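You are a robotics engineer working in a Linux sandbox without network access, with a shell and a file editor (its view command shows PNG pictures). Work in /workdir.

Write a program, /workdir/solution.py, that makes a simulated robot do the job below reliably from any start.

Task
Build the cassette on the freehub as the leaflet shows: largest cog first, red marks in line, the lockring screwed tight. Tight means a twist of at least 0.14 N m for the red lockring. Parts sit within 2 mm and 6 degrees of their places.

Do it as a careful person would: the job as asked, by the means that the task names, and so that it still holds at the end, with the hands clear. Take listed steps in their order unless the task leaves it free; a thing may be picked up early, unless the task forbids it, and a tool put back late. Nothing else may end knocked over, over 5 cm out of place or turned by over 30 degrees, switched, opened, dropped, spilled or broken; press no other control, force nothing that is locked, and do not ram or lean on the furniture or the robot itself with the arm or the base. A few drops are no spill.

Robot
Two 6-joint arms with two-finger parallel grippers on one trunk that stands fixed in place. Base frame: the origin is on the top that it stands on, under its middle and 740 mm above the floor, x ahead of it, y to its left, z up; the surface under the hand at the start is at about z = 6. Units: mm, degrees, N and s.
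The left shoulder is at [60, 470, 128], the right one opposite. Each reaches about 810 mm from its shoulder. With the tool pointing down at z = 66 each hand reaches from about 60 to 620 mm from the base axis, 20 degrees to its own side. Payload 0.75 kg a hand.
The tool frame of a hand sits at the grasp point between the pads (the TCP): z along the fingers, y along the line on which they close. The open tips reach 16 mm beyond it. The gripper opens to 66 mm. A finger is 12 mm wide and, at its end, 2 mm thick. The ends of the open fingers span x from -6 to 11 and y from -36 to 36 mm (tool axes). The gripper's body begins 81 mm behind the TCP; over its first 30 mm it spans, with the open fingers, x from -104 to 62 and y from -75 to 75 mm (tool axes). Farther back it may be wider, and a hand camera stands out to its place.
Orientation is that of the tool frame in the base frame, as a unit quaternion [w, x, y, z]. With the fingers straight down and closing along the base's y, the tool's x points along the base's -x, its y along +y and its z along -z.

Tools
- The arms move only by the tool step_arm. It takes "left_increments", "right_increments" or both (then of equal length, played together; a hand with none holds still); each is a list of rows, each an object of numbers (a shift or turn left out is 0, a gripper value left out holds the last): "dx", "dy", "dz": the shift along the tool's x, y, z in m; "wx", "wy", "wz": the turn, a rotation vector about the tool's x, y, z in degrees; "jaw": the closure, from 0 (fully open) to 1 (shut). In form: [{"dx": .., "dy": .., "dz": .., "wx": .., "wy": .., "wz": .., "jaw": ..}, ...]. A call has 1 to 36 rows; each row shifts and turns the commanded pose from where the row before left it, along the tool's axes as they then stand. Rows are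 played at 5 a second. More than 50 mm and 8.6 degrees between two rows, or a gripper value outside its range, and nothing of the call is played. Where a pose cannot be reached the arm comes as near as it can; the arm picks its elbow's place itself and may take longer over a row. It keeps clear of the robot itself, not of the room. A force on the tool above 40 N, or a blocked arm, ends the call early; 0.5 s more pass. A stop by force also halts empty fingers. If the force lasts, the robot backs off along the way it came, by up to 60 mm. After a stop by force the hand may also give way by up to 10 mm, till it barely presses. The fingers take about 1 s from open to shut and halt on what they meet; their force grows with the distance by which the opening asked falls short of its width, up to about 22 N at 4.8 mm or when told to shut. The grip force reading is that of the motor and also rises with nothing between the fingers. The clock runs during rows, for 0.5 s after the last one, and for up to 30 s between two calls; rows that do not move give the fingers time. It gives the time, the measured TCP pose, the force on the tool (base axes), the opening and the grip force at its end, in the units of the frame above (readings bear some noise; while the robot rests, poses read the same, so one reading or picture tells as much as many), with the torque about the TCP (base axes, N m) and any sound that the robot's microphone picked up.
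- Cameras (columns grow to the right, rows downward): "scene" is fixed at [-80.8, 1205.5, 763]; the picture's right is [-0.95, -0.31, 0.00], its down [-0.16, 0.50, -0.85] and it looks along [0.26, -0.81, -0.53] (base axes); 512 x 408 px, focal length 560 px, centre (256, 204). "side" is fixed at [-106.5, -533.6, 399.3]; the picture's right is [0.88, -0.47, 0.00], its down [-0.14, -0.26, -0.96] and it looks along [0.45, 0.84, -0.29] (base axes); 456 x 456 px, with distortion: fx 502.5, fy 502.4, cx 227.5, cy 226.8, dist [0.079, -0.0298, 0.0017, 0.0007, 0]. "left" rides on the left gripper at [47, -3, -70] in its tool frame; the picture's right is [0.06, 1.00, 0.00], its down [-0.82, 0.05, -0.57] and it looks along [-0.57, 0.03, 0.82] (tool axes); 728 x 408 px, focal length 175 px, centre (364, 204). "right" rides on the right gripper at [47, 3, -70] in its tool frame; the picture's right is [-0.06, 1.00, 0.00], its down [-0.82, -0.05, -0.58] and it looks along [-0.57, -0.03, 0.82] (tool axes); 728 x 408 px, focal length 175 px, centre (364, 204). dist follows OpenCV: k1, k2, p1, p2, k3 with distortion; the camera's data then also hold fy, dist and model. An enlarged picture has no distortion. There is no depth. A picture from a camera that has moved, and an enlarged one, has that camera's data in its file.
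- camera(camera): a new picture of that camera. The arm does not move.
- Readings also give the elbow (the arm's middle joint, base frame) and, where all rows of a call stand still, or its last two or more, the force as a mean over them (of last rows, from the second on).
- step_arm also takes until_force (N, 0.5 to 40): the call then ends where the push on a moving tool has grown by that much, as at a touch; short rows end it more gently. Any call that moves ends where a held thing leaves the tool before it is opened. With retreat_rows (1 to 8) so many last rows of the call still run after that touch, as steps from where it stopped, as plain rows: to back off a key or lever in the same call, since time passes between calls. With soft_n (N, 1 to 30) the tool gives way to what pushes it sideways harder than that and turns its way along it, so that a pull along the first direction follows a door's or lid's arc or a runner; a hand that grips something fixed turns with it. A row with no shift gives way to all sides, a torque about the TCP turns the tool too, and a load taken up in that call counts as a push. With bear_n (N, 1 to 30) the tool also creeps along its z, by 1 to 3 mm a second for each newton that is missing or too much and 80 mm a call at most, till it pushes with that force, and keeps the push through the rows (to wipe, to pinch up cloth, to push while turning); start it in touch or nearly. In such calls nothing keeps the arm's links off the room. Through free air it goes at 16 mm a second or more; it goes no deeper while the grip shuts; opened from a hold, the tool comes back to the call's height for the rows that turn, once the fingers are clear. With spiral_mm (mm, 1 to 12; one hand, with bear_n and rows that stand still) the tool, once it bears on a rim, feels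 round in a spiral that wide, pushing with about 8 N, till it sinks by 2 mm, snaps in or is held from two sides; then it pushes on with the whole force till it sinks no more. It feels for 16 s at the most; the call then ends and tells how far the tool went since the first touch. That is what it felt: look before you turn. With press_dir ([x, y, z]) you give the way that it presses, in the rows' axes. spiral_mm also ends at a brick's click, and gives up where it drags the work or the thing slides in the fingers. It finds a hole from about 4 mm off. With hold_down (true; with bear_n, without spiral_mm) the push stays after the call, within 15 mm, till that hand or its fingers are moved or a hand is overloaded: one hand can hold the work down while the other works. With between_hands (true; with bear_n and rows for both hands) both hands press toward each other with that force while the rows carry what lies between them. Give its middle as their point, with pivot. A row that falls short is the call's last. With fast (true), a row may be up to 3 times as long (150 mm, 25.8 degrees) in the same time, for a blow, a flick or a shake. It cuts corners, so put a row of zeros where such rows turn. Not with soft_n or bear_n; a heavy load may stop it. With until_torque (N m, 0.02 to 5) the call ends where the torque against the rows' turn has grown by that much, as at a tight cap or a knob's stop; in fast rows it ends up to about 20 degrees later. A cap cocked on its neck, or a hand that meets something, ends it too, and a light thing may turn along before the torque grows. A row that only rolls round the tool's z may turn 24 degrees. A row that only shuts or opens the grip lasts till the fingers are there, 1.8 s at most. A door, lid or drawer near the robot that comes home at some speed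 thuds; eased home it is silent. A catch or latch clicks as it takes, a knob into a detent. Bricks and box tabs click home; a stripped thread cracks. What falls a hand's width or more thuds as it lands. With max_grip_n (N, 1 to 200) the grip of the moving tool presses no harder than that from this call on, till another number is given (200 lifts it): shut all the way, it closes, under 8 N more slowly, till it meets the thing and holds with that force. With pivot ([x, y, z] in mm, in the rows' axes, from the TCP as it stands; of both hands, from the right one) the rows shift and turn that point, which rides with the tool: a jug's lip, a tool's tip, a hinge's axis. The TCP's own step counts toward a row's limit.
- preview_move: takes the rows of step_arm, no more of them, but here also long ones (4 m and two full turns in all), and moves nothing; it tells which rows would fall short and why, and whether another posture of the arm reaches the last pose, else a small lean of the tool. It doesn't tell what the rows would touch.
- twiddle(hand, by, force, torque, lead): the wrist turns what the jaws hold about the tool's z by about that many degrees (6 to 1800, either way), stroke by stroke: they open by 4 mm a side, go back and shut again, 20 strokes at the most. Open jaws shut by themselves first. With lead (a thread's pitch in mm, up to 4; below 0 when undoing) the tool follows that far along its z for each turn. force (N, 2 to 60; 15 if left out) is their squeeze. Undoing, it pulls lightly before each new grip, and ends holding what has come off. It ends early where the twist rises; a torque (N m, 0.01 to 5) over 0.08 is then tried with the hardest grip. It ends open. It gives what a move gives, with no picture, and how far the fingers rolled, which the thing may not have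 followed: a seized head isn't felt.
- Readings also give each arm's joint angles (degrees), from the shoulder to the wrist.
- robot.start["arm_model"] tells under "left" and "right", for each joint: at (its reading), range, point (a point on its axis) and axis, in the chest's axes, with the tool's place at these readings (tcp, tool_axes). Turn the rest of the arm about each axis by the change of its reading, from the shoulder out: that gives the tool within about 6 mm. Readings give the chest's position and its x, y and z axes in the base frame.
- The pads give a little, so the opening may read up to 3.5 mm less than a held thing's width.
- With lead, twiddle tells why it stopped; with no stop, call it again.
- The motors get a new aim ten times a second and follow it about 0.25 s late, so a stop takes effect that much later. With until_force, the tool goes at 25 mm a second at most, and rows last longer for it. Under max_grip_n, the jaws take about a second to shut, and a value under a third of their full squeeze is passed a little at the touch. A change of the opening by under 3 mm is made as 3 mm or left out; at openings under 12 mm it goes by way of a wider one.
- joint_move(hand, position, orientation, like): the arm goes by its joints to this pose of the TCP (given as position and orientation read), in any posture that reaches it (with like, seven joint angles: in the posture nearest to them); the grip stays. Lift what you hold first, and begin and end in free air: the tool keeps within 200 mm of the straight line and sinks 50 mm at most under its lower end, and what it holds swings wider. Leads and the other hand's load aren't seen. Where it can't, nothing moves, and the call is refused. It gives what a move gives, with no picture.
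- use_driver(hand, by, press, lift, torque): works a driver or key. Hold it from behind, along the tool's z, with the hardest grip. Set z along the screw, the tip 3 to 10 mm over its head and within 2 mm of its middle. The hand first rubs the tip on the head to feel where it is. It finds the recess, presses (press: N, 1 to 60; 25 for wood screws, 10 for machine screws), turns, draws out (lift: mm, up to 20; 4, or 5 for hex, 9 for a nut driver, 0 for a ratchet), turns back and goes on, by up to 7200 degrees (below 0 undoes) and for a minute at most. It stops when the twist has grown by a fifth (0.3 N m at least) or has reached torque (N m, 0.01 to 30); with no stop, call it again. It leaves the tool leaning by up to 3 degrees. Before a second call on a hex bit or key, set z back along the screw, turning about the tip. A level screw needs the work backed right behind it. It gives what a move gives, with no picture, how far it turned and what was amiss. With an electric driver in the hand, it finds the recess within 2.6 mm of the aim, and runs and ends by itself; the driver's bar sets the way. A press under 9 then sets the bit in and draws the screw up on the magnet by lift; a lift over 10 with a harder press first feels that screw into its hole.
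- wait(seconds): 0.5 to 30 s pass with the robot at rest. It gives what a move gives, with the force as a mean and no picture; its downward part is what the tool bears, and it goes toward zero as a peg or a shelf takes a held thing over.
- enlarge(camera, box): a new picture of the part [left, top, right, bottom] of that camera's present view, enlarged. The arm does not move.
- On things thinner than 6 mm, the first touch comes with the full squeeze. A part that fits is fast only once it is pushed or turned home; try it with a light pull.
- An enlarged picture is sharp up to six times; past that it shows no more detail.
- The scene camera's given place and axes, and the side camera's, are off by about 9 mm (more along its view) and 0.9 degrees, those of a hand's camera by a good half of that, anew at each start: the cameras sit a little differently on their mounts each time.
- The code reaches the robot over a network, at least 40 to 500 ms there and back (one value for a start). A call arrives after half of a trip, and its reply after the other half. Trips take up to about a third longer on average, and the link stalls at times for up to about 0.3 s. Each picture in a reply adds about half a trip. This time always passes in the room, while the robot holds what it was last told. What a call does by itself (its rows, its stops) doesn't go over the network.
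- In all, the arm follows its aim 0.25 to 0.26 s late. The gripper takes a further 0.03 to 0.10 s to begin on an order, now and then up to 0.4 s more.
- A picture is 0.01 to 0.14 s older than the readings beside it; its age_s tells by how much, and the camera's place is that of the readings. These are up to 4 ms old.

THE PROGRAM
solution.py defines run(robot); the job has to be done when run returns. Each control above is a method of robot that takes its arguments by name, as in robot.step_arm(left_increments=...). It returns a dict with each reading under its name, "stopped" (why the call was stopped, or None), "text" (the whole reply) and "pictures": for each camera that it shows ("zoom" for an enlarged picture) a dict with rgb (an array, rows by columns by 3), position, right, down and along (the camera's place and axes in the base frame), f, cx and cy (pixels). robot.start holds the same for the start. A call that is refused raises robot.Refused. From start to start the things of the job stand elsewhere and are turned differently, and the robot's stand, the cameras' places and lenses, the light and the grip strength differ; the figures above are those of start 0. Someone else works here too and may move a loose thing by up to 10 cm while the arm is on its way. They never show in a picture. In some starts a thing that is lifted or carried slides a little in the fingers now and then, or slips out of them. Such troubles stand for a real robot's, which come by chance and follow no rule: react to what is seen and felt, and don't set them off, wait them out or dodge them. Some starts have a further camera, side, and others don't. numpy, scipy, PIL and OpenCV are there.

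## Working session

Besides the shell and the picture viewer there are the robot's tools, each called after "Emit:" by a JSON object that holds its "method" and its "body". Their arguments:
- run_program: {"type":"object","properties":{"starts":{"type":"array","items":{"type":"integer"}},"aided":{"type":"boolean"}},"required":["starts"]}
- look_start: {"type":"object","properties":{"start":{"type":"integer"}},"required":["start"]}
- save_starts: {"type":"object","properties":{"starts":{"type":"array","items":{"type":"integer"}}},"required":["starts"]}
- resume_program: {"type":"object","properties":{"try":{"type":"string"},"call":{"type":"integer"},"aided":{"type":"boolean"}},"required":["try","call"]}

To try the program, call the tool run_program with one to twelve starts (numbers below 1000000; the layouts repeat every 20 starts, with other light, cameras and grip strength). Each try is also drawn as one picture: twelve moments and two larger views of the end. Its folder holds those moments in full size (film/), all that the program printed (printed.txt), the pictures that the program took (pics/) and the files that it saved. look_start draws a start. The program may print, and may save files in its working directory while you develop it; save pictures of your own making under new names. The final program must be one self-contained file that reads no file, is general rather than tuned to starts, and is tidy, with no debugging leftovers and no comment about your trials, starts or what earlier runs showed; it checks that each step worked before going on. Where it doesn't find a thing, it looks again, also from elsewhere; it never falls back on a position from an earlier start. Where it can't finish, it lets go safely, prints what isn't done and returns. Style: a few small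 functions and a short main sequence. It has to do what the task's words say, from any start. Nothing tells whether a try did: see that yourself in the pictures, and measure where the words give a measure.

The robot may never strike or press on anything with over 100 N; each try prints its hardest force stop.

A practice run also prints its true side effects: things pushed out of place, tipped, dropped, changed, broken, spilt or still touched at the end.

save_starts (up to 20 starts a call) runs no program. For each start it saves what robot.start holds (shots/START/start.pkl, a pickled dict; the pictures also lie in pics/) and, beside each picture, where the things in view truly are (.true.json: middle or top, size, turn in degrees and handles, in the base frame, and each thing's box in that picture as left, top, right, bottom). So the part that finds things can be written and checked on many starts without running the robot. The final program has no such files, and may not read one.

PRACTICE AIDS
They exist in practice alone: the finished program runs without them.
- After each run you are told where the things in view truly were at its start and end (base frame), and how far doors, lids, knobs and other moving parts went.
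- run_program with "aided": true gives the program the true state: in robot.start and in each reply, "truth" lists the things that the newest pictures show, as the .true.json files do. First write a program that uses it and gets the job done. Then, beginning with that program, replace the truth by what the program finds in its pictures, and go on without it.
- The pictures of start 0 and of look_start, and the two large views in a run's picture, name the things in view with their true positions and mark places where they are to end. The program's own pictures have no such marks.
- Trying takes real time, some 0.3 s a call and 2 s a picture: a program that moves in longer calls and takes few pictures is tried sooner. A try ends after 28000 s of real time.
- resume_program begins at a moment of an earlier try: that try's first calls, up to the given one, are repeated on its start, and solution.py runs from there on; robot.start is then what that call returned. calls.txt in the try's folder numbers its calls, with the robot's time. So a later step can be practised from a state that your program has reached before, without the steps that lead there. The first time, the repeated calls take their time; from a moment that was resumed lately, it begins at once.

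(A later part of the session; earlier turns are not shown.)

```bash
cd /workdir; cat v2/a_base.py
```

```text
"""Build the cassette on the freehub: shim, cogs and spacers in turn, then the lockring."""
from collections import namedtuple

import cv2
import numpy as np
from numpy.linalg import inv, norm
from scipy.spatial.transform import Rotation

# The hand, in its own frame: the edges of a finger's end, and the middle between the two ends.
DOWN = np.diag([-1.0, 1.0, -1.0])
FINGER = np.array([[14.4, 12.6, -7.7], [9.39, 1.5, 17.3], [9.4, 0, 17.2], [-0.54, 0, 17.05], [-9.5, 2.5, -8.0]])
TIP = np.array([4.4, 0, 17.1])
# Degrees by which each joint's aim must lead it to bear the arm's weight, and to overcome its friction.
SAG, FRICTION = np.array([[0, -0.3, 0.1, 0.1, -0.15, 0], [0.05, 0.45, 0.22, 0.15, 0.1, 0.05]])
# Outward, sideways and upward: the pull in N under which the arm creeps, and its stiffness in N a mm.
CREEP, STIFFNESS = np.array([[6, 1.3, 2], [9, 6, 6]])
# A tooth's flank: its phase in degrees from the tip, and its height over the pitch circle.
TOOTH = ([0, 43, 49, 56, 64, 71, 79, 86, 94, 109, 131, 154, 180],
         [2, 2, 1.55, 0.91, 0.1, -0.59, -1.31, -1.82, -2.24, -2.79, -3.26, -3.54, -3.64])
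# Weights of red, green and blue that tell each kind of surface from what lies round it; steel may look darker too.
BRIGHT, STEEL, RED, BLUE, GOLD, DARK = np.array(
    [[.3, .3, .4, 0], [-.3, 0, 1.3, 1], [1, -.8, -.2, 0], [-.7, 0, .7, 0], [.4, .6, -1.2, 0], [-.8, -.2, 0, 0]])
# The freehub: height of its top rim, and from there the face of its foot and the seat of the first part.
TOP, FOOT, SEAT = 71.8, -67.6, -38.1
BORE = 16.3
ROUND = np.arange(0, 360, 10)


class Failure(Exception):
    """The job can't go on."""


# Poses are 4 x 4 matrices, in mm; angles are in degrees.

def turn(*vector):
    return Rotation.from_rotvec(np.ravel(vector), degrees=True).as_matrix()


def pose(p=(0, 0, 0), R=np.eye(3)):
    M = np.eye(4)
    M[:3, :3], M[:3, 3] = R, p
    return M


def spin(*vector):
    return pose(R=turn(*vector))


def apply(M, points):
    return np.asarray(points) @ M[:3, :3].T + M[:3, 3]


def offset(A, B):
    """The shift and the turn that take pose B to pose A."""
    return np.r_[A[:3, 3] - B[:3, 3], Rotation.from_matrix(A[:3, :3] @ B[:3, :3].T).as_rotvec(degrees=True)]


def moved(M, shift, rotation=(0, 0, 0)):
    return pose(M[:3, 3] + shift, turn(rotation) @ M[:3, :3])


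def bearing(v):
    return np.degrees(np.arctan2(v[1], v[0]))


def tilt(M):
    return np.degrees(np.arccos(min(1, abs(M[2, 2]))))


def polar(r, a, z=0):
    return np.c_[r * np.cos(np.radians(a)), r * np.sin(np.radians(a)), z + 0 * np.asarray(a)]


# An outline tells, for an eye in the thing's frame, rows of [point, direction of the edge, colour on its left].

def curve(f, t, colour):
    return np.c_[f(t), f(t + 0.5) - f(t - 0.5), np.tile(colour, (len(t), 1))]


def arc(r, z, colour, middle=0, half=180, n=60):
    return curve(lambda a: polar(r, a, z), middle + half * (2 * np.arange(n) + 1 - n) / n, colour)


def path(corners, colour, counts):
    return np.vstack([curve(lambda t: a + np.outer((t + 1) / (n + 1), b - a), np.arange(n), colour)
                      for a, b, n in zip(corners, corners[1:], counts) if n])


def wall(r, height, colour, eye, bore=False):
    edge = arc(r, 0, colour, n=72)
    facing = ((eye - edge[:, :3])[:, :2] * edge[:, :2]).sum(1) > 0
    edge[facing != bore, 2] = -height
    return edge


def hub_outline(eye):
    """The freehub's frame lies in the middle of its top rim; the red arrow on its foot is on its -x."""
    near, arrow = bearing(eye), np.array([[-31, 0], [-41.5, 5], [-41.5, -5], [-31, 0]])
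    return np.vstack([arc(6.05, -6.75, -BRIGHT, n=40), arc(14.85, -6.65, BRIGHT, near + 180, 70, 30),
                      arc(14.96, -0.14, BRIGHT, near, 75, 30), arc(44.2, FOOT, BLUE, near, 120, 80),
                      path(np.c_[arrow, [FOOT + 1.8] * 4], RED, [10, 8, 10])])


def finger_outline(gap):
    right = FINGER + [0, gap / 2, 0]
    return np.vstack([path(right, DARK, [16, 0, 12, 16]), path(right[::-1] * [1, -1, 1], DARK, [16, 12, 0, 16])])


# A part's frame lies in the middle of its top face; a cog's red mark is on its -x.

Part = namedtuple('Part', 'name radius height outline clarity teeth', defaults=[1, 0])


def cog(teeth):
    pitch = 6.35 / np.sin(np.pi / teeth)
    phases = (360 * np.arange(teeth)[:, None] + [-20, 20, 60, 75, 115, 160, 200, 245, 285, 300]).ravel()
    edge = curve(lambda t: polar(pitch + np.interp(abs((t + 180) % 360 - 180), *TOOTH), 180 + t / teeth), phases, STEEL)
    return Part(f'{teeth}-tooth cog', pitch + 1.5, 1.8, lambda eye: edge, 1, teeth)


def shim_outline(eye):
    return np.vstack([arc(21, 0, GOLD, n=72), arc(17.9, 0, -GOLD, bearing(eye), 100, 40)])


def spacer_outline(eye):
    return np.vstack([wall(21, 2.56, DARK, eye), wall(17.9, 2.56, -DARK, eye, bore=True)])


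SHIM, SPACER = Part('gold shim', 21, 1.85, shim_outline, 0.7), Part('spacer', 21, 2.56, spacer_outline, 0.6)
LOCKRING = Part('lockring', 19.4, 12, lambda eye: arc(19.4, 0, RED))
HUB_FOOT = Part('freehub', 44.2, 4.2, lambda eye: arc(44.2, 0, BLUE))


def variants(yaws=(0,), tilts=(), heights=(0,)):
    leans = [np.zeros(3)] + [t * axis for k, t in enumerate(tilts, 1) for axis in polar(1, np.arange(0, 360, 60 / k))]
    return [pose([0, 0, z], turn(lean) @ turn(0, 0, a)) for z in heights for lean in leans for a in yaws]


def tooth_turns(part):
    return np.arange(-2, 3) * 72 / part.teeth if part.teeth else (0,)


class Picture:
    """A hand camera's picture, with the pose from which it was taken."""

    def __init__(self, shot, lens):
        self.image = cv2.GaussianBlur(shot['rgb'].astype('f4'), (0, 0), 0.8)
        self.f, self.centre, self.lens = shot['f'], np.array([shot['cx'], shot['cy']]) - 0.5, lens

    def pixels(self, points):
        p = apply(inv(self.lens), points)
        return self.centre + self.f * p[..., :2] / np.maximum(p[..., 2:], 1)

    def sample(self, u, blur=0):
        image = cv2.GaussianBlur(self.image, (0, 0), blur) if blur > 0.5 else self.image
        return cv2.remap(image, *np.moveaxis(u.astype('f4'), -1, 0), cv2.INTER_LINEAR, borderValue=(np.nan,) * 3)

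    def hide(self, *clouds):
        """Blank out what some points enclose; a second cloud leaves a hole."""
        hulls = [cv2.convexHull(np.int32(self.pixels(points))) for points in clouds]
        cv2.fillPoly(self.image, hulls, (np.nan,) * 3)
        cv2.polylines(self.image, hulls, True, (np.nan,) * 3, 7)

    def search(self, outline, W, span, variants=(np.eye(4),), step=0.5):
        """The variant of pose W, shifted in W's plane, whose outline meets the most contrast, and its score."""
        eye = apply(inv(W), self.lens[:3, 3])
        flat = lambda p: (p[..., :2] - eye[:2]) * eye[2] / (eye[2] - p[..., 2:]) / step
        edges = [outline(apply(inv(V), eye)) for V in variants]
        spots = [flat(apply(V, edge[:, :3])) - flat(np.zeros(3)) for V, edge in zip(variants, edges)]
        half, room = int(np.abs(spots).max()) + 2, int(span / step)
        g = np.arange(-half - room, half + room + 1) * step
        grid = apply(W, np.stack(np.meshgrid(g, g, [0]), -1)[:, :, 0])
        top = self.sample(self.pixels(grid), 0.6 * step * self.f / norm(eye))
        slope = np.gradient(top, axis=1) + 1j * np.gradient(top, axis=0)
        slope = np.nan_to_num(slope / (norm(slope, axis=2, keepdims=True) + 8))
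        slope = np.dstack([slope, (slope ** 2).sum(2)]).astype('c8')
        best = W, -np.inf
        for V, edge, spot in zip(variants, edges, spots):
            along = flat(apply(V, edge[:, :3] + 0.01 * edge[:, 3:6])) - flat(np.zeros(3)) - spot
            left = along @ [[1j], [-1]] * np.sign(eye[2]) / norm(along, axis=1, keepdims=True)
            kernel = np.zeros((2 * half + 1, 2 * half + 1, 4), 'c8')
            np.add.at(kernel, tuple(np.int32(spot.T[::-1] + half + 0.5)), left ** [1, 1, 1, 2] * edge[:, 6:] / len(edge))
            score = sum(cv2.matchTemplate(f(slope), f(kernel), cv2.TM_CCORR) for f in (np.real, np.imag))
            if score.max() > best[1]:
                shift = (np.array(cv2.minMaxLoc(score)[3]) - room) * step * (1 - V[2, 3] / eye[2])
                best = W @ moved(V, [*shift, 0]), score.max()
        return best

    def edges(self, edge, W, reach):
        """Where an outline is drawn, its normals, and how far along them the picture's own edges lie."""
        u = self.pixels(apply(W, edge[:, :3]))
        along = self.pixels(apply(W, edge[:, :3] + 0.01 * edge[:, 3:6])) - u
        n = along[:, ::-1] * [-1, 1] / (norm(along, axis=1, keepdims=True) + 1e-12)
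        s = np.arange(-reach - 1, reach + 1.01, 0.5)
        v = self.sample(u[:, None] + s[:, None] * n[:, None])
        drop = v[:, :-2] - v[:, 2:]
        seen = np.isfinite(drop).all((1, 2))
        d = np.nan_to_num((drop * edge[:, None, 6:9]).sum(-1))
        d = np.maximum(d, -d * edge[:, 9:])
        i, k = np.arange(len(d)), d[:, 1:-1].argmax(1) + 1
        a, b, c = d[i, k - 1], d[i, k], d[i, k + 1]
        at = s[k + 1] + np.clip(0.25 * (a - c) / np.minimum(a - 2 * b + c, -1e-6), -0.25, 0.25)
        return u, n, at, seen, seen & (b > 2.5), np.sign(np.nan_to_num(drop[i, k]).sum(1))

    def fit(self, outline, W, spread=(3, 3, 3, 3, 3, 3), reach=1.5):
        """Refine a pose, and the glow of bright over dark, on the edges; also gives the share of them that fit."""
        scale, x = self.f / norm(W[:3, 3] - self.lens[:3, 3]), np.zeros(7)
        placed, stiff = lambda x: W @ pose(x[:3], turn(x[3:6])), np.diag(1 / np.r_[spread, 0.5] ** 2)
        for r in np.geomspace(max(reach * scale, 2), 2, 6):
            edge = outline(apply(inv(placed(x)), self.lens[:3, 3]))
            u, n, at, seen, found, glow = self.edges(edge, placed(x), r)
            error = lambda x: (((self.pixels(apply(placed(x), edge[:, :3])) - u) * n).sum(1) - at + glow * x[6]) * found
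            for _ in range(4):
                e = error(x)
                J = np.stack([(error(x + d) - e) / 1e-3 for d in np.eye(7) * 1e-3], 1)
                weighed = J.T / (1 + (e / (0.2 * r)) ** 2) ** 2 / (0.4 * r) ** 2
                x = x - np.linalg.solve(weighed @ J + stiff, weighed @ e + stiff @ x)
        good = found & (abs(error(x)) < max(0.7, 0.12 * scale))
        return placed(x), good.sum() / max(seen.sum(), 0.5 * len(edge))

    def locate(self, part, W, span, tilts=(), heights=(0,), step=0.5):
        """A part's pose within some span of pose W, and how well it fits: about 1 where it is plainly seen."""
        W = self.search(part.outline, W, span, variants(tooth_turns(part), tilts, heights), step)[0]
        W, share = self.fit(part.outline, W, (3, 3, 6 * step, 4, 4, 3 if part.teeth else 0.1), 3 * step)
        if part.teeth:
            turns = 360 * np.arange(part.teeth) / part.teeth
            points = np.stack([polar(r, 180 + turns) for r in (19, 20, 21)])
            redness = np.nan_to_num(self.sample(self.pixels(apply(W, points))) @ RED[:3]).mean(0)
            W = W @ spin(0, 0, turns[redness.argmax()] * (redness.max() > 45))
        return W, share / part.clarity


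def lens_pose(shot):
    axes = np.stack([shot['right'], shot['down'], shot['along']], 1)
    return pose(shot['position'], Rotation.from_matrix(axes).as_matrix())


class Hand:
    """One arm. `aim` is its commanded pose, `read` its measured one, and `tool` that with its lean put right."""

    def __init__(self, robot, side):
        self.robot, self.side, self.model = robot, side, robot.start['arm_model'][side]
        self.shoulder = np.add(robot.start['chest position'], self.model['point'][1])
        self.note(robot.start)
        self.aim, self.lean, self.reach = self.read, np.eye(3), 550
        self.camera = inv(self.read) @ lens_pose(robot.start['pictures'][side])

    def note(self, reply):
        w, x, y, z = reply[self.side + '_orientation']
        self.read = pose(reply[self.side + '_position'], Rotation.from_quat([x, y, z, w]).as_matrix())
        self.gap, self.joints = reply[self.side + '_finger_gap'], reply[self.side + '_joint angles']
        self.force = np.array(reply[self.side + '_wrist_force'])
        return reply

    @property
    def tool(self):
        return pose(self.read[:3, 3], self.lean @ self.read[:3, :3])

    def level(self, W):
        """Correct the hand's lean by a thing that is known to stand level, and give that thing's pose anew."""
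        before = self.tool
        self.lean = turn(np.degrees(np.cross(W[:3, 2], [0, 0, 1]))) @ self.lean
        return self.tool @ inv(before) @ W

    def within_reach(self, goal, axis=None):
        """Slant a pose about its point until the wrist is near enough to the shoulder."""
        axis = np.cross(goal[:3, 3] - self.shoulder, [0, 0, 1]) if axis is None else axis
        for _ in range(50):
            if norm(goal[:3, 3] - 200 * self.lean.T @ goal[:3, 2] - self.shoulder) > self.reach:
                goal = moved(goal, 0, axis / norm(axis))
        return goal

    def rows(self, aim, step=30):
        d = offset(aim, self.aim)
        n, rows = int(max(norm(d[:3]) / step, norm(d[3:]) / 8)) + 1, []
        for _ in range(n):
            row = np.r_[d[:3] @ self.aim[:3, :3] / 1000, d[3:] @ self.aim[:3, :3]] / n
            rows.append(dict(zip(('dx', 'dy', 'dz', 'wx', 'wy', 'wz'), row.tolist())))
            self.aim = moved(self.aim, d[:3] / n, d[3:] / n)
        return rows

    def play(self, rows, **options):
        """Play rows; False if the robot stopped them."""
        rows = rows + [{'dx': 0.0}]
        for i in range(0, len(rows), 36):
            if self.note(self.robot.step_arm(**{self.side + '_increments': rows[i:i + 36]}, **options))['stopped']:
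                self.aim = self.read
                return False
        return True

    def go(self, *goals, step=30):
        rows = []
        for goal in map(self.within_reach, goals):
            rows += self.rows(pose(goal[:3, 3], self.lean.T @ goal[:3, :3]), step)
        return self.play(rows)

    def travel(self, goal):
        """Go to a pose over the top of everything on the bench."""
        raised = lambda M: moved(M, [0, 0, max(0, 135 - M[2, 3])])
        if not any(self.go(raised(self.tool), raised(goal), goal, step=step) for step in (30, 15, 10)):
            raise Failure(f'the way of the {self.side} hand is blocked')

    def push(self, shift, step=30, **options):
        return self.play(self.rows(moved(self.aim, shift), step), **options)

    def jacobian(self):
        """How the tool shifts and turns for one degree of each joint."""
        M, axes = np.eye(4), []
        for rest, now, point, axis in zip(self.model['at'], self.joints, self.model['point'], self.model['axis']):
            if any(axis):
                axes.append((M[:3, :3] @ axis, apply(M, point)))
                M = M @ pose(point, turn(np.multiply(axis, now - rest))) @ inv(pose(point))
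        return np.array([np.r_[np.radians(np.cross(u, apply(M, self.model['tcp']) - p)), u] for u, p in axes]).T

    def settle(self, goal, held, within=1.2, height=1.5, tries=4):
        """Bring a frame on the hand near a pose in spite of the joints' friction, pulling each joint just enough."""
        for _ in range(tries):
            miss, J = offset(goal, self.tool @ held), self.jacobian()
            if norm(miss[:2]) < within and abs(miss[2]) < height and norm(miss[3:]) < 1.2:
                return True
            need, pull = (np.linalg.solve(J, d) for d in (offset(goal @ inv(held), self.tool), offset(self.aim, self.read)))
            harder = np.sign(need) * (pull - SAG) + np.maximum(0.5 * abs(need), 0.06)
            enough = np.sign(need) * np.clip(harder, abs(need) + FRICTION, abs(need) + 3 * FRICTION + 0.7)
            lead = J @ (SAG + np.where(abs(need) < 0.06, 0.7 * (pull - SAG), enough))
            if not self.play(self.rows(moved(self.read, lead[:3], lead[3:]))) or self.force[2] > 20:
                self.play(self.rows(self.read))
                break
        return False

    def ease(self, goal, held, within, height=1.0):
        """Bring it onto the pose finely: under a pull too weak to make them slip, the joints creep."""
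        self.settle(goal, held, 1, height, 7)
        for _ in range(35):
            outward = turn(0, 0, bearing(self.read[:3, 3] - self.shoulder))
            miss = offset(goal, self.tool @ held)[:3] @ outward
            if norm(miss[:2]) < within:
                return True
            pull = np.clip(miss * [30, 6, 1], -CREEP, CREEP)
            lead = outward @ ((pull + self.force @ outward) / STIFFNESS)
            if not self.play(self.rows(moved(self.aim, lead)) + [{'dx': 0.0}] * int(2 + 8 * min(1, norm(miss[:2])))):
                break
        return False

    def jaws(self, gap, **options):
        return self.play([{'jaw': float(np.clip(1 - gap / 66, 0, 1))}, {'dx': 0.0}], **options)

    def enlarged(self, box):
        return self.robot.enlarge(camera=self.side, box=[int(b) for b in box])['pictures']['zoom']

    def close_up(self, points):
        wide = Picture(self.robot.start['pictures'][self.side], self.tool @ self.camera)
        u, size = wide.pixels(points), np.array(wide.image.shape[1::-1])
        low = np.clip(u.min(0), 0, size - 40)
        return self.enlarged(np.r_[low, np.clip(u.max(0), low + 40, size)])

    def picture(self, shot):
        pic = Picture(shot, self.tool @ self.camera)
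        finger = np.vstack([FINGER, FINGER[[1, 3]] + 2.6 * (FINGER[[0, 4]] - FINGER[[1, 3]])]) + [0, self.gap / 2, 0]
        for side in (1, -1):
            pic.hide(apply(self.tool, finger * [1, side, 1]))
        return pic

    def look(self, W, radius, depth=0):
        """A picture enlarged round a disc or a cylinder, with the fingers blanked out."""
        return self.picture(self.close_up(apply(W, np.vstack([polar(radius, ROUND), polar(radius, ROUND, -depth)]))))

    def see(self, part, W, span, tilts=(), heights=(0,)):
        """Look for a part within some span of a pose; gives its pose and the share of its outline that fits."""
        return self.look(W, part.radius + span + 3).locate(part, W, span, tilts, heights, 0.5 if span < 10 else 0.8)

    def calibrate(self):
        """Find where the camera truly sits on the hand, from the open fingers."""
        outline = lambda eye: finger_outline(self.gap)
        pic = Picture(self.robot.camera(camera=self.side)['pictures'][self.side], self.camera)
        guesses = [pic.search(outline, pose([0, 0, z]), 20, step=1)[0] for z in range(-16, 17, 4)]
        fits = [pic.fit(outline, guess, (3, 3, 3, .3, .3, .3), 2) for guess in guesses]
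        self.camera = inv(max(fits, key=lambda found: found[1])[0]) @ self.camera
        pic = Picture(self.close_up(apply(self.tool, outline(None)[:, :3])), self.camera)
        fingers, share = pic.fit(outline, np.eye(4), (2, 2, 2, .4, .4, .4), 1)
        self.camera = inv(fingers) @ self.camera
        return share
```

```bash
cd /workdir; cat v2/b_job.py; cat v2/dbg.py; cat v2/mk.sh v2/lg.sh
```

```text
TIPS = pose(TIP, DOWN)
VANTAGES = [(x, y) for x in (200, 330, 450) for y in (0, 200, 400)]
WIDEST = 33


class Bench:
    """The freehub, the height of the stack on it, the parts that wait on their pegs, and all pegs."""

    def __init__(self):
        self.hub, self.top, self.stock, self.pegs = None, SEAT, [], []

    def views(self, hand, near):
        """Overhead pictures, the nearest to a pose first, with the waiting parts blanked out."""
        for spot in sorted(VANTAGES, key=lambda spot: norm(spot - near[:2, 3])):
            hand.travel(pose([*spot, 200], DOWN))
            pic = hand.picture(hand.enlarged([182, 0, 546, 204]))
            for part, W in self.stock:
                pic.hide(apply(W, polar(part.radius - 2, ROUND)))
            yield pic, pose([*(pic.lens[:2, 3] + 80 * pic.lens[:2, 2]), 0])

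    def take_stock(self, hand, parts):
        missing = list(parts)
        for pic, under in self.views(hand, self.hub):
            for part in list(missing):
                W, share = pic.locate(part, under, 200, (), (22,), 1)
                if share > 0.85:
                    LOG(' stock', part.name, V(W), round(share, 2))
                    missing.remove(part)
                    self.stock.append((part, W))
                    self.pegs.append(W)
                    pic.hide(apply(W, polar(part.radius + 3, ROUND)))
            if not missing:
                break
        self.stock.sort(key=lambda entry: -norm(entry[1][:3, 3] - hand.shoulder))

    def draw(self, part):
        """Strike a part off the stock, and give its pose; the freehub's if it is not in stock."""
        for i, (kind, W) in enumerate(self.stock):
            if kind == part:
                del self.stock[i]
                return pose(W[:3, 3])
        return self.hub

    def clearance(self, point, W):
        """How far a point is from the nearest higher thing, other than what stands in the middle of a pose."""
        things = [(M, 19, 23) for M in self.pegs] + [(M, part.radius, 23) for part, M in self.stock]
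        things += [(self.hub, 44, 5), (self.hub, 40 - (self.top - SEAT) / 2.4, TOP + self.top), (self.hub, 18, TOP)]
        return min([norm(point[:2] - M[:2, 3]) - radius for M, radius, top in things
                    if top > point[2] and norm(M[:2, 3] - W[:2, 3]) > 10] + [99])


def see_hub(hand, hub, span=6, guesses=(np.eye(4),)):
    """Look at the freehub from in front with an empty hand; gives the picture, the freehub's pose and its fit."""
    hand.travel(hub @ pose([-35, 0, 30]) @ inv(TIPS))
    pic = hand.look(hub, 46 + span, -FOOT)
    found, share = pic.fit(hub_outline, pic.search(hub_outline, hub, span, guesses)[0], (4, 4, 4, 3, 3, 3), 3)
    if share > 0.5:
        hub = hand.level(found)
        pic.lens = hand.tool @ hand.camera
    return pic, hub, share


def find_hub(hand, bench):
    for pic, under in bench.views(hand, hand.tool):
        W, share = pic.locate(HUB_FOOT, under, 200, (), (TOP + FOOT,), 1)
        if share > 0.6:
            hub = see_hub(hand, pose([*W[:2, 3], TOP]), 30, variants(range(-20, 21, 10), (3,), (-6, 0, 6)))[1]
            pic, hub, share = see_hub(hand, hub)
            LOG('hub', V(hub), round(share, 2), snap='hub')
            if share > 0.6:
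                return hub
    raise Failure('the freehub is not in sight')


def close_look(hand, bench, part, W):
    """Look at a part that is thought to lie near a pose."""
    height = max(W[2, 3], TOP * (norm(W[:2, 3] - bench.hub[:2, 3]) < 70)) + 45
    hand.travel(pose([*W[:2, 3], height]) @ inv(TIPS))
    pic = hand.look(W, part.radius + 25)
    found, share = pic.locate(part, W, 22, (), (-5, 0, 5), 0.8)
    if share < 0.85:
        found, share = pic.locate(part, W, 22, (8, 16), (-6, 0, 6), 0.8)
    LOG('  found', V(found), round(share, 2), snap='found')
    return found if share > 0.55 else None


def guesses(hand, bench, part, near):
    """Where a part may lie: where it was last known, against the freehub, or anywhere else on the bench."""
    if near[2, 3] < 40:
        yield near
    for pic, under in bench.views(hand, near):
        KEEP('scan', pic, part=part.name, under=under, hub=bench.hub, top=bench.top)
        searches = [(under, 170, (8, 16, 24), (3, 12, 21))]
        if norm(under[:2, 3] - bench.hub[:2, 3]) < 110:
            searches.append((bench.hub, 60, (10, 20, 30, 40, 50), range(0, -56, -9)))
        found = [pic.locate(part, *search, 1.2) for search in searches]
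        for W, share in sorted(found, key=lambda found: -found[1]):
            LOG('  scan', V(W), round(share, 2), snap='scan')
            if share > 0.4:
                yield W


def find(hand, bench, part, near):
    for guess in guesses(hand, bench, part, near):
        W = close_look(hand, bench, part, guess)
        if W is not None:
            return W
    raise Failure(f'the {part.name} is not in sight')


def pry(hand, part, W):
    """Tip a cog up on its peg with one slanted finger, so that a finger finds room in its bore."""
    face = TIPS @ pose([0, 33, 10])
    beside = lambda up: W @ pose([0, part.radius, -part.height], turn(-20, 0, 0)) @ pose([0, 4, up])
    hand.go(beside(35) @ inv(face))
    hand.settle(beside(18), face, 1.5, 2)
    W = hand.see(part, W, 9, (), (-4, 0, 4))[0]
    hand.settle(beside(7), face, 1.2, 2)
    hand.ease(beside(0), face, 0.7)
    flat = W = hand.see(part, W, 3)[0]
    LOG('  under', offset(beside(0), hand.tool @ face))
    hand.jaws(48, max_grip_n=3)
    for rise in [3] + [1.5] * 12:
        hand.push([0, 0, rise], step=1.5)
        seen, share = hand.see(part, W, 5, (5,))
        W = seen if share > 0.7 else W
        if tilt(inv(flat) @ W) > 8:
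            break
    LOG('  pried', V(inv(flat) @ W), hand.gap)
    hand.jaws(66)
    hand.push([0, 0, 25])
    W = hand.see(part, W, 6, (5, 10))[0]
    LOG('  stays', V(inv(flat) @ W))
    return W


def choose_grip(hand, bench, part, W, caprice):
    """The frame of the fingertips in a part's own: across its rim or, if it is too wide, astride its wall."""
    middle = (BORE + part.radius - 1.4) / 2 * (part.radius > WIDEST)
    options = []
    for way in range(-100, 101, 20):
        for side in (1, -1):
            G = W @ spin(0, 0, way) @ pose([0, side * middle, 0])
            heading, slope = bearing(G[:3, 0]), np.degrees(np.arcsin(G[2, 1]))
            upright = pose(G[:3, 3] + [0, 0, 30], turn(0, 0, heading) @ turn(slope - np.clip(slope, -12, 12), 0, 0))
            tips = hand.within_reach(upright @ inv(TIPS), -upright[:3, 1]) @ TIPS
            tips[:3, 3] = G[:3, 3]
            fingers = apply(G, np.outer([1, -1], [0, part.radius - middle + 6, 0]) - [0, 0, 4])
            cost = (abs(heading) + abs(way) * bool(part.teeth)) / 4 + 2 * tilt(tips) - 10 * (G[2, 3] - W[2, 3])
            cost += 3 * abs(slope) * (not middle) + sum(6 * max(0, 8 - bench.clearance(p, W)) for p in fingers)
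            options.append((cost + 999 * (abs(heading) > 105) + caprice * np.random.rand(), inv(W) @ tips))
    return min(options, key=lambda option: option[0])[1]


def deepen(hand, part, peg, held):
    """Bear a cog's far side on its peg, so that it slides up level between the fingers that pinch its wall."""
    side = -np.sign(held[1, 3])
    rim = apply(held, polar(part.radius, ROUND))
    depth = TIP[2] - rim[(rim[:, 1] * side).argmax(), 2]
    beside = (hand.tool @ TIPS)[:3, 1] * [side, side, 0] * (BORE + part.radius - 4)
    over = lambda up: pose(peg[:3, 3] + beside + [0, 0, up], turn(0, 0, bearing((hand.tool @ TIPS)[:3, 0])))
    hand.settle(over(18), TIPS, 2, 3, 2)
    ok = hand.settle(over(2.7 - depth), TIPS, 2.5, 1, 4)
    LOG('  deepen', round(depth, 1), ok, offset(over(2.7 - depth), hand.tool @ TIPS), hand.force)
    held = inv(hand.tool) @ hand.see(part, hand.tool @ held, 5, (5, 10), (0, 3))[0]
    hand.push([0, 0, 30], step=10)
    return held


def take(hand, bench, part, W, depth, caprice):
    """Pick a part up; gives its pose in the hand, or None."""
    wide, peg = part.radius > WIDEST, None
    if wide and tilt(W) < 4 and 16 < W[2, 3] < 28:
        peg, W = W, pry(hand, part, W)
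        if tilt(inv(peg) @ W) < 4:
            return None
    grip = choose_grip(hand, bench, part, W, caprice)
    over = lambda up, aside=0: moved(W @ grip, np.r_[-aside * (W @ grip)[:2, 0], up])
    hand.go(over(28) @ inv(TIPS))
    hand.jaws(part.radius - BORE + 10 if wide else 2 * part.radius + 12)
    for up, span, tilts, heights in ((14, 9, (5, 10), (-4, 0, 4)), (5, 3, (), (0,))):
        hand.settle(over(up), TIPS)
        seen, share = hand.see(part, W, span, tilts, heights)
        LOG('  near', V(seen), round(share, 2), 'grip', V(W @ grip)[3:], snap='near' if up == 5 or share < 0.6 else None)
        if share < 0.5:
            return None
        W = seen if part.teeth else seen @ spin(0, 0, bearing(W[:3, 0]) - bearing(seen[:3, 0]))
    depth = 3.6 if wide else depth
    if W[2, 3] < 16:
        depth = min(depth, over(0)[2, 3] - apply(W, polar(part.radius, ROUND, -part.height))[:, 2].min() + 1)
    if not wide and part.radius > 29:
        hand.settle(over(5, 16), TIPS, 1.5, 2, 3)
        hand.settle(over(-depth, 16), TIPS, 1, 1)
    ok = hand.settle(over(-depth), TIPS, 1, 0.6, 6)
    LOG('  down', ok, round(depth, 1), offset(over(-depth), hand.tool @ TIPS)[:3], hand.force)
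    hand.jaws(0, max_grip_n=200)
    held, origin = inv(hand.tool) @ W, hand.tool
    if hand.gap > 10 and hand.push([0, 0, 30 if peg is None else 16], step=5):
        W, share = hand.see(part, hand.tool @ held, 5, (5, 10), (-3, 0))
        LOG('  lifted', V(inv(hand.tool @ TIPS) @ W), round(share, 2), hand.gap, snap='lifted')
        if hand.gap > 10 and share > 0.55:
            return inv(hand.tool) @ W if peg is None else deepen(hand, part, peg, inv(hand.tool) @ W)
        hand.go(moved(origin, [0, 0, 6]))
    LOG('  no grip', hand.gap)
    let_go(hand)


def let_go(hand):
    hand.jaws(hand.gap + 10)
    hand.push([0, 0, 25])
    hand.jaws(66)


def carry(hand, hub, part, held):
    """Carry a part low to the freehub's side and then up over it; False if it has left the hand."""
    W = hand.tool @ held
    away = (W[:3, 3] - hub[:3, 3]) * [1, 1, 0]
    inward, low = -away * max(0, 1 - (part.radius + 60) / norm(away)), [0, 0, max(0, 55 - W[2, 3])]
    way = [moved(W, low), moved(W, inward + low), moved(W, inward + [0, 0, TOP + 35 - W[2, 3]])]
    return hand.go(*[M @ inv(held) for M in way + [hub @ pose([0, 0, part.height + 25])]]) and hand.gap > 10


def centre(hand, hub, part, held):
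    """Centre a part just over the freehub; False if it has left the hand."""
    over = lambda up: hub @ pose([0, 0, part.height + up])
    hand.settle(over(12), held, 1, 2)
    for k in range(8):
        pic = hand.look(hub, 50, -FOOT)
        W, share = pic.fit(part.outline, hand.tool @ held, (1, 1, 1, 1, 1, 1 if part.teeth else 0.1))
        share /= part.clarity
        if k == 0 or share < 0.6:
            W, share = pic.locate(part, hand.tool @ held, 4, (5, 10), (-6, -3, 0))
        held = inv(hand.tool) @ W
        KEEP('over', pic, part=part.name, W=W, hub=hub, k=k)
        LOG('   held', V(inv(TIPS) @ held), round(share, 2), snap='held' if k == 0 else None)
        if hand.gap < 10 or share < 0.4:
            return False
        pic.hide(apply(W, polar(part.radius + 0.5, ROUND)), apply(W, polar(BORE, ROUND, -1)))
        guess = pic.search(hub_outline, hub, 8, variants(heights=(-3, 0, 3)))[0] if k == 0 else hub
        hub, seen = pic.fit(hub_outline, guess, (2, 2, 2, 1, 1, 0.5))
        tips = apply(inv(held), TIP + np.outer([1, -1], [0, hand.gap / 2, 0]))
        up = 1.5 + max([0] + [-z - part.height for x, y, z in tips if np.hypot(x, y) < 17])
        miss, slack = offset(W, over(up)), 0.25 if part.teeth else 0.45
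        LOG('   hub', V(hub), round(seen, 2), 'miss', miss, CALLS[0], snap='hubtop' if k == 1 else None)
        if norm(miss[:2]) < slack and abs(miss[2]) < 1.3 and norm(miss[3:]) < 2.5:
            break
        hand.ease(over(up), held, slack - 0.1)
    LOG('  RELEASE', part.name, miss, 'up', round(up, 1), 'tool', V(hand.tool @ TIPS)[3:], k)
    return True


def inspect(hand, bench, part):
    """Look at the freehub. Gives whether the part is seated, and else the pose in which it hangs on it, if it does."""
    pic, bench.hub, share = see_hub(hand, bench.hub)
    hub, top = bench.hub, bench.top + part.height
    KEEP('seat', pic, part=part.name, hub=hub, top=top)
    LOG('  hub', V(hub), round(share, 2))
    whole, seat = pic.image.copy(), hub @ pose([0, 0, top])
    pic.hide(apply(hub, np.vstack([polar(17.3, ROUND), polar(17.3, ROUND, top)])))
    W = pic.search(part.outline, seat, 0, variants(tooth_turns(part)))[0]
    W, share = pic.fit(part.outline, W, (0.4, 0.4, 1.5, 1, 1, 3 if part.teeth else 0.1), 1)
    LOG('  SEAT', part.name, V(inv(seat) @ W), round(share, 2), snap='seat')
    if share > 0.3 * part.clarity and abs(W[2, 3] - seat[2, 3]) < 1.5 and tilt(W) < 2:
        return True, None
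    pic.image = whole
    W, share = pic.locate(part, hub, 5, (6, 12, 18), np.arange(2, top, -3), 0.7)
    LOG('  HUNG', V(inv(hub) @ W), round(share, 2), snap='hung')
    return False, W if share > 0.5 else None


def press(hand, bench, part, W):
    """Level a part that hangs askew with two fingertips, drawing it toward its high side and turning it into line."""
    hub = bench.hub
    uphill = np.r_[W[2, :2] @ W[:2, :2].T, 0] if tilt(W) > 2 else (hub - W)[:3, 3] * [1, 1, 0]
    twist = np.clip(1.3 * bearing((inv(W) @ hub)[:3, 0]), -20, 20) * bool(part.teeth)
    off = norm((hub - W)[:2, 3])
    over = lambda z, aside, turned=0: pose(W[:3, 3] + aside * uphill / norm(uphill) + [0, 0, z],
                                           turn(0, 0, bearing(uphill) % 180 - 90 + turned))
    hand.jaws(np.clip(2 * part.radius - 16, 38, 46))
    hand.go(over(28, 0) @ inv(TIPS))
    hand.settle(over(14, 0), TIPS, 1.5, 2)
    seen, share = hand.see(part, W, 6)
    W = moved(W, seen[:3, 3] - W[:3, 3]) if share > 0.5 else W
    lowest = max(-3, hub[2, 3] + bench.top + part.height - W[2, 3])
    for z, aside, turned in ((7, -1, 0), (1.5, 0, 0), (0, off + 1.5, 0), (lowest, off + 1, twist)):
        hand.settle(over(z, aside, turned), TIPS, 1, 1, 3)
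        LOG('  press', round(z, 1), offset(over(z, aside, turned), hand.tool @ TIPS)[:3], hand.force)
    hand.go(over(28, 0) @ inv(TIPS))
    hand.jaws(66)


def fit_part(hand, bench, part):
    """Get one part onto the stack."""
    near, hung = bench.draw(part), None
    for attempt in range(10):
        LOG(part.name, attempt, hand.reply['time'], CALLS[0])
        near = find(hand, bench, part, near) if hung is None else hung
        held = take(hand, bench, part, near, np.clip(part.height - bench.top, 3, 10), 12 * attempt)
        if held is None and hung is None:
            continue
        if held is not None:
            if not part.teeth:
                held = held @ spin(0, 0, -bearing((hand.tool @ held)[:3, 0]) + bearing((hand.tool @ TIPS)[:3, 0]))
            carry(hand, bench.hub, part, held) and centre(hand, bench.hub, part, held)
            near = hand.tool
            let_go(hand)
        for presses in range(4):
            seated, hung = inspect(hand, bench, part)
            if seated:
                bench.top += part.height
                return
            if hung is None or presses == 3 or norm((hung - bench.hub)[:2, 3]) > (6 if part.radius > WIDEST else 3):
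                break
            press(hand, bench, part, hung)
    raise Failure(f'the {part.name} does not go on')


def run(robot):
    left, right, bench = Hand(robot, 'left'), Hand(robot, 'right'), Bench()
    left.calibrate()
    right.calibrate()
    try:
        right.travel(pose([300, -330, 260], DOWN))
        bench.hub = find_hub(left, bench)
        parts = [SHIM] + [part for teeth in range(19, 10, -1) for part in (cog(teeth), SPACER)][:-1]
        bench.take_stock(left, parts)
        for part in parts:
            fit_part(left, bench, part)
        LOG('DONE', left.reply['time'], CALLS[0])
    except Failure as failure:
        LOG('FAILED', failure)

# ---------------- dev only
import pickle, time
np.set_printoptions(precision=2, suppress=True, linewidth=200)
LAST={}; COUNT=[0]; VERB=[0]; CALLS=[0]
def V(M): return offset(M,np.eye(4))
_fit=Picture.fit
def _dfit(self,outline,W,*a,**k):
    W2,q=_fit(self,outline,W,*a,**k); LAST.update(pic=self,outline=outline,W=W2,q=q); return W2,q
Picture.fit=_dfit
_init=Picture.__init__
def _dinit(self,shot,lens): _init(self,shot,lens); self.raw=shot['rgb']
Picture.__init__=_dinit
def overlay(pic,outline,W,im=None):
    if im is None:
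        im=pic.raw[...,::-1].copy(); m=np.isnan(pic.image[...,0]); im[m]=(im[m]*.7+[40,0,0]).astype('u1')
    e=outline(apply(inv(W),pic.lens[:3,3])); u,n,at,seen,found,glow=pic.edges(e,W,2)
    for (x,y),g,s in zip(u,found&(abs(at)<1),seen):
        if s and 0<=x<im.shape[1]-1 and 0<=y<im.shape[0]-1: cv2.circle(im,(int(round(x)),int(round(y))),1,(0,255,0) if g else (255,0,255),-1)
    return im
def snap(name):
    COUNT[0]+=1; cv2.imwrite(f'{COUNT[0]:03d}_{name}.jpg',overlay(LAST['pic'],LAST['outline'],LAST['W']))
def side(robot,name,X,half=60,cam='side'):
    if cam not in robot.start['pictures']: cam='scene'
    w=robot.start['pictures'][cam]; p=Picture(w,lens_pose(w)); u=p.pixels(np.array(X,float)); h=half*w['f']/norm(p.lens[:3,3]-X); H,W=w['rgb'].shape[:2]
    r=robot.enlarge(camera=cam,box=[int(v) for v in (max(0,u[0]-h),max(0,u[1]-h),min(W,u[0]+h),min(H,u[1]+h))])
    COUNT[0]+=1; cv2.imwrite(f'{COUNT[0]:03d}_{name}.jpg',r['pictures']['zoom']['rgb'][...,::-1])
    return r
_note=Hand.note
def _dnote(self,reply):
    self.reply=reply; CALLS[0]+=1
    if reply.get('stopped'): LOG('   STOP',self.side,reply['stopped'],reply[self.side+'_position'])
    return _note(self,reply)
Hand.note=_dnote
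def txt(r): return [l for l in r['text'].split('\n') if not l.startswith(('left','right','chest','time'))]
def state(h,tag):
    r=h.reply; s=h.side
    print(tag,'t',r['time'],'p',h.read[:3,3],'lag',offset(h.read,h.aim),'F',r[s+'_wrist_force'],'gap',h.gap,r[s+'_finger_force'],txt(r))
def pack(pic): return dict(jpg=cv2.imencode('.png',pic.raw)[1],mask=cv2.imencode('.png',np.isnan(pic.image[...,0]).astype('u1'))[1],f=pic.f,centre=pic.centre,lens=pic.lens)
def unpack(d):
    p=Picture(dict(rgb=cv2.imdecode(d['jpg'],1),f=d['f'],cx=d['centre'][0]+.5,cy=d['centre'][1]+.5),d['lens']); p.image[cv2.imdecode(d['mask'],0)>0]=np.nan; return p
def keep(tag,pic,**kw):
    with open('kept.pkl','ab') as f: pickle.dump(dict(tag=tag,pic=pack(pic),**kw),f)
def kept(path):
    out=[]
    with open(path,'rb') as f:
        while True:
            try: out.append(pickle.load(f))
            except EOFError: return out
_snap=snap
def LOG(*a,snap=None):
    if snap: _snap(snap)
    with open('log.txt','a') as f: print(*a,f'#{COUNT[0]}' if snap else '',file=f)
KEEP=keep
cd /workdir/v2 && cat a_base.py b_job.py dbg.py "$@" > ../solution.py && python -m py_compile ../solution.py && echo ok
# lg.sh run pattern : filtered logs of a run's tries
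for d in /workdir/runs/$1_start*; do echo "== $d"; grep -E "$2" $d/log.txt | sed -E 's/ +/ /g; s/\[ /[/g' | cut -c1-${3:-120}; done
```

```bash
cd /workdir; ls runs dev v2; nproc; cat dev/d1.py
```

```text
dev:
base.py
c1.py
c2.py
cams.pkl
core.py
d1.py
dbg.py
e1.py
e10.py
e11.py
e12.py
e2.py
e3.py
e4.py
e5.py
e6.py
e7.py
e8.py
e9.py
fing.npy
g1.py
g2.py
g3.py
g4.py
g5.py
g6.py
grid.py
m1.py
m2.py
m3.py
plot.py
vis.py

runs:
002_start0
003_start0
004_start0
004_start10
004_start11
004_start4
005_start0
005_start11
006_start0
007_start0
008_start0
009_start0
010_start0
011_start0
012_start1
012_start11
012_start13
012_start14
012_start2
013_start19
014_start19
015_start0
015_start1
015_start2
015_start3
015_start4
015_start5
015_start6
015_start7
015_start8
015_start9
016_start0
016_start1
017_start0
017_start1
018_start0
018_start1
018_start2
019_start0
019_start1
019_start2
020_start0
020_start1
020_start2
021_start0
022_start0
022_start1
022_start2
023_start0
023_start1
023_start2
023_start3
024_start0
024_start1
025_start0
025_start1
026_start0
026_start1
027_start0
027_start1
028_start0
028_start1
029_start2
029_start8
030_start0
030_start3

v2:
a_base.py
a_base_v3.py
b_job.py
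b_job_old.py
b_job_v3.py
dbg.py
lg.sh
mk.sh
sm.py
t1.py
t2.py
x1.py
x2.py
2
import sys; sys.path.insert(0,'/tmp')
from S import *
import time
ims=[]
def tst(pic,part,hub,*args):
    t=time.time(); W,s=pic.locate(part,hub,*args); print(part.name,V(inv(hub)@W),round(s,2),round(time.time()-t)); ims.append(overlay(pic,part.outline,W))
K=kept('/workdir/runs/030_start3/kept.pkl')
k=[k for k in K if k['tag']=='scan' and k['part'].startswith('17')][0]
tst(unpack(k['pic']),cog(17),k['hub'],60,(10,20,30,40,50),range(0,-56,-9),1.2)
k=[k for k in K if k['tag']=='seat'][-1]
tst(unpack(k['pic']),cog(17),k['hub'],8,(10,20,30,40),np.arange(2,-12,-3),0.8)
for run,n in (('023_start0',15),('023_start3',16)):
    K=kept(f'/workdir/runs/{run}/kept.pkl'); k=[k for k in K if k['tag']=='seat'][-1]; hub=k['hub']
    tst(unpack(k['pic']),cog(n),hub,25,(10,20,30,40,50),range(0,-21,-5),1.0)
    k=[k for k in K if k['tag']=='scan'][0]
    tst(unpack(k['pic']),cog(n),hub,60,(10,20,30,40,50),range(0,-56,-9),1.2)
for run in ('023_start1','023_start2'):
    K=kept(f'/workdir/runs/{run}/kept.pkl'); k=[k for k in K if k['tag']=='seat' and k['part']=='spacer'][0]
    tst(unpack(k['pic']),SPACER,k['hub'],8,(10,20,30,40),np.arange(2,-35,-3),0.7)
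for i,im in enumerate(ims): cv2.imwrite(f'/tmp/o{i}.jpg',im)
```

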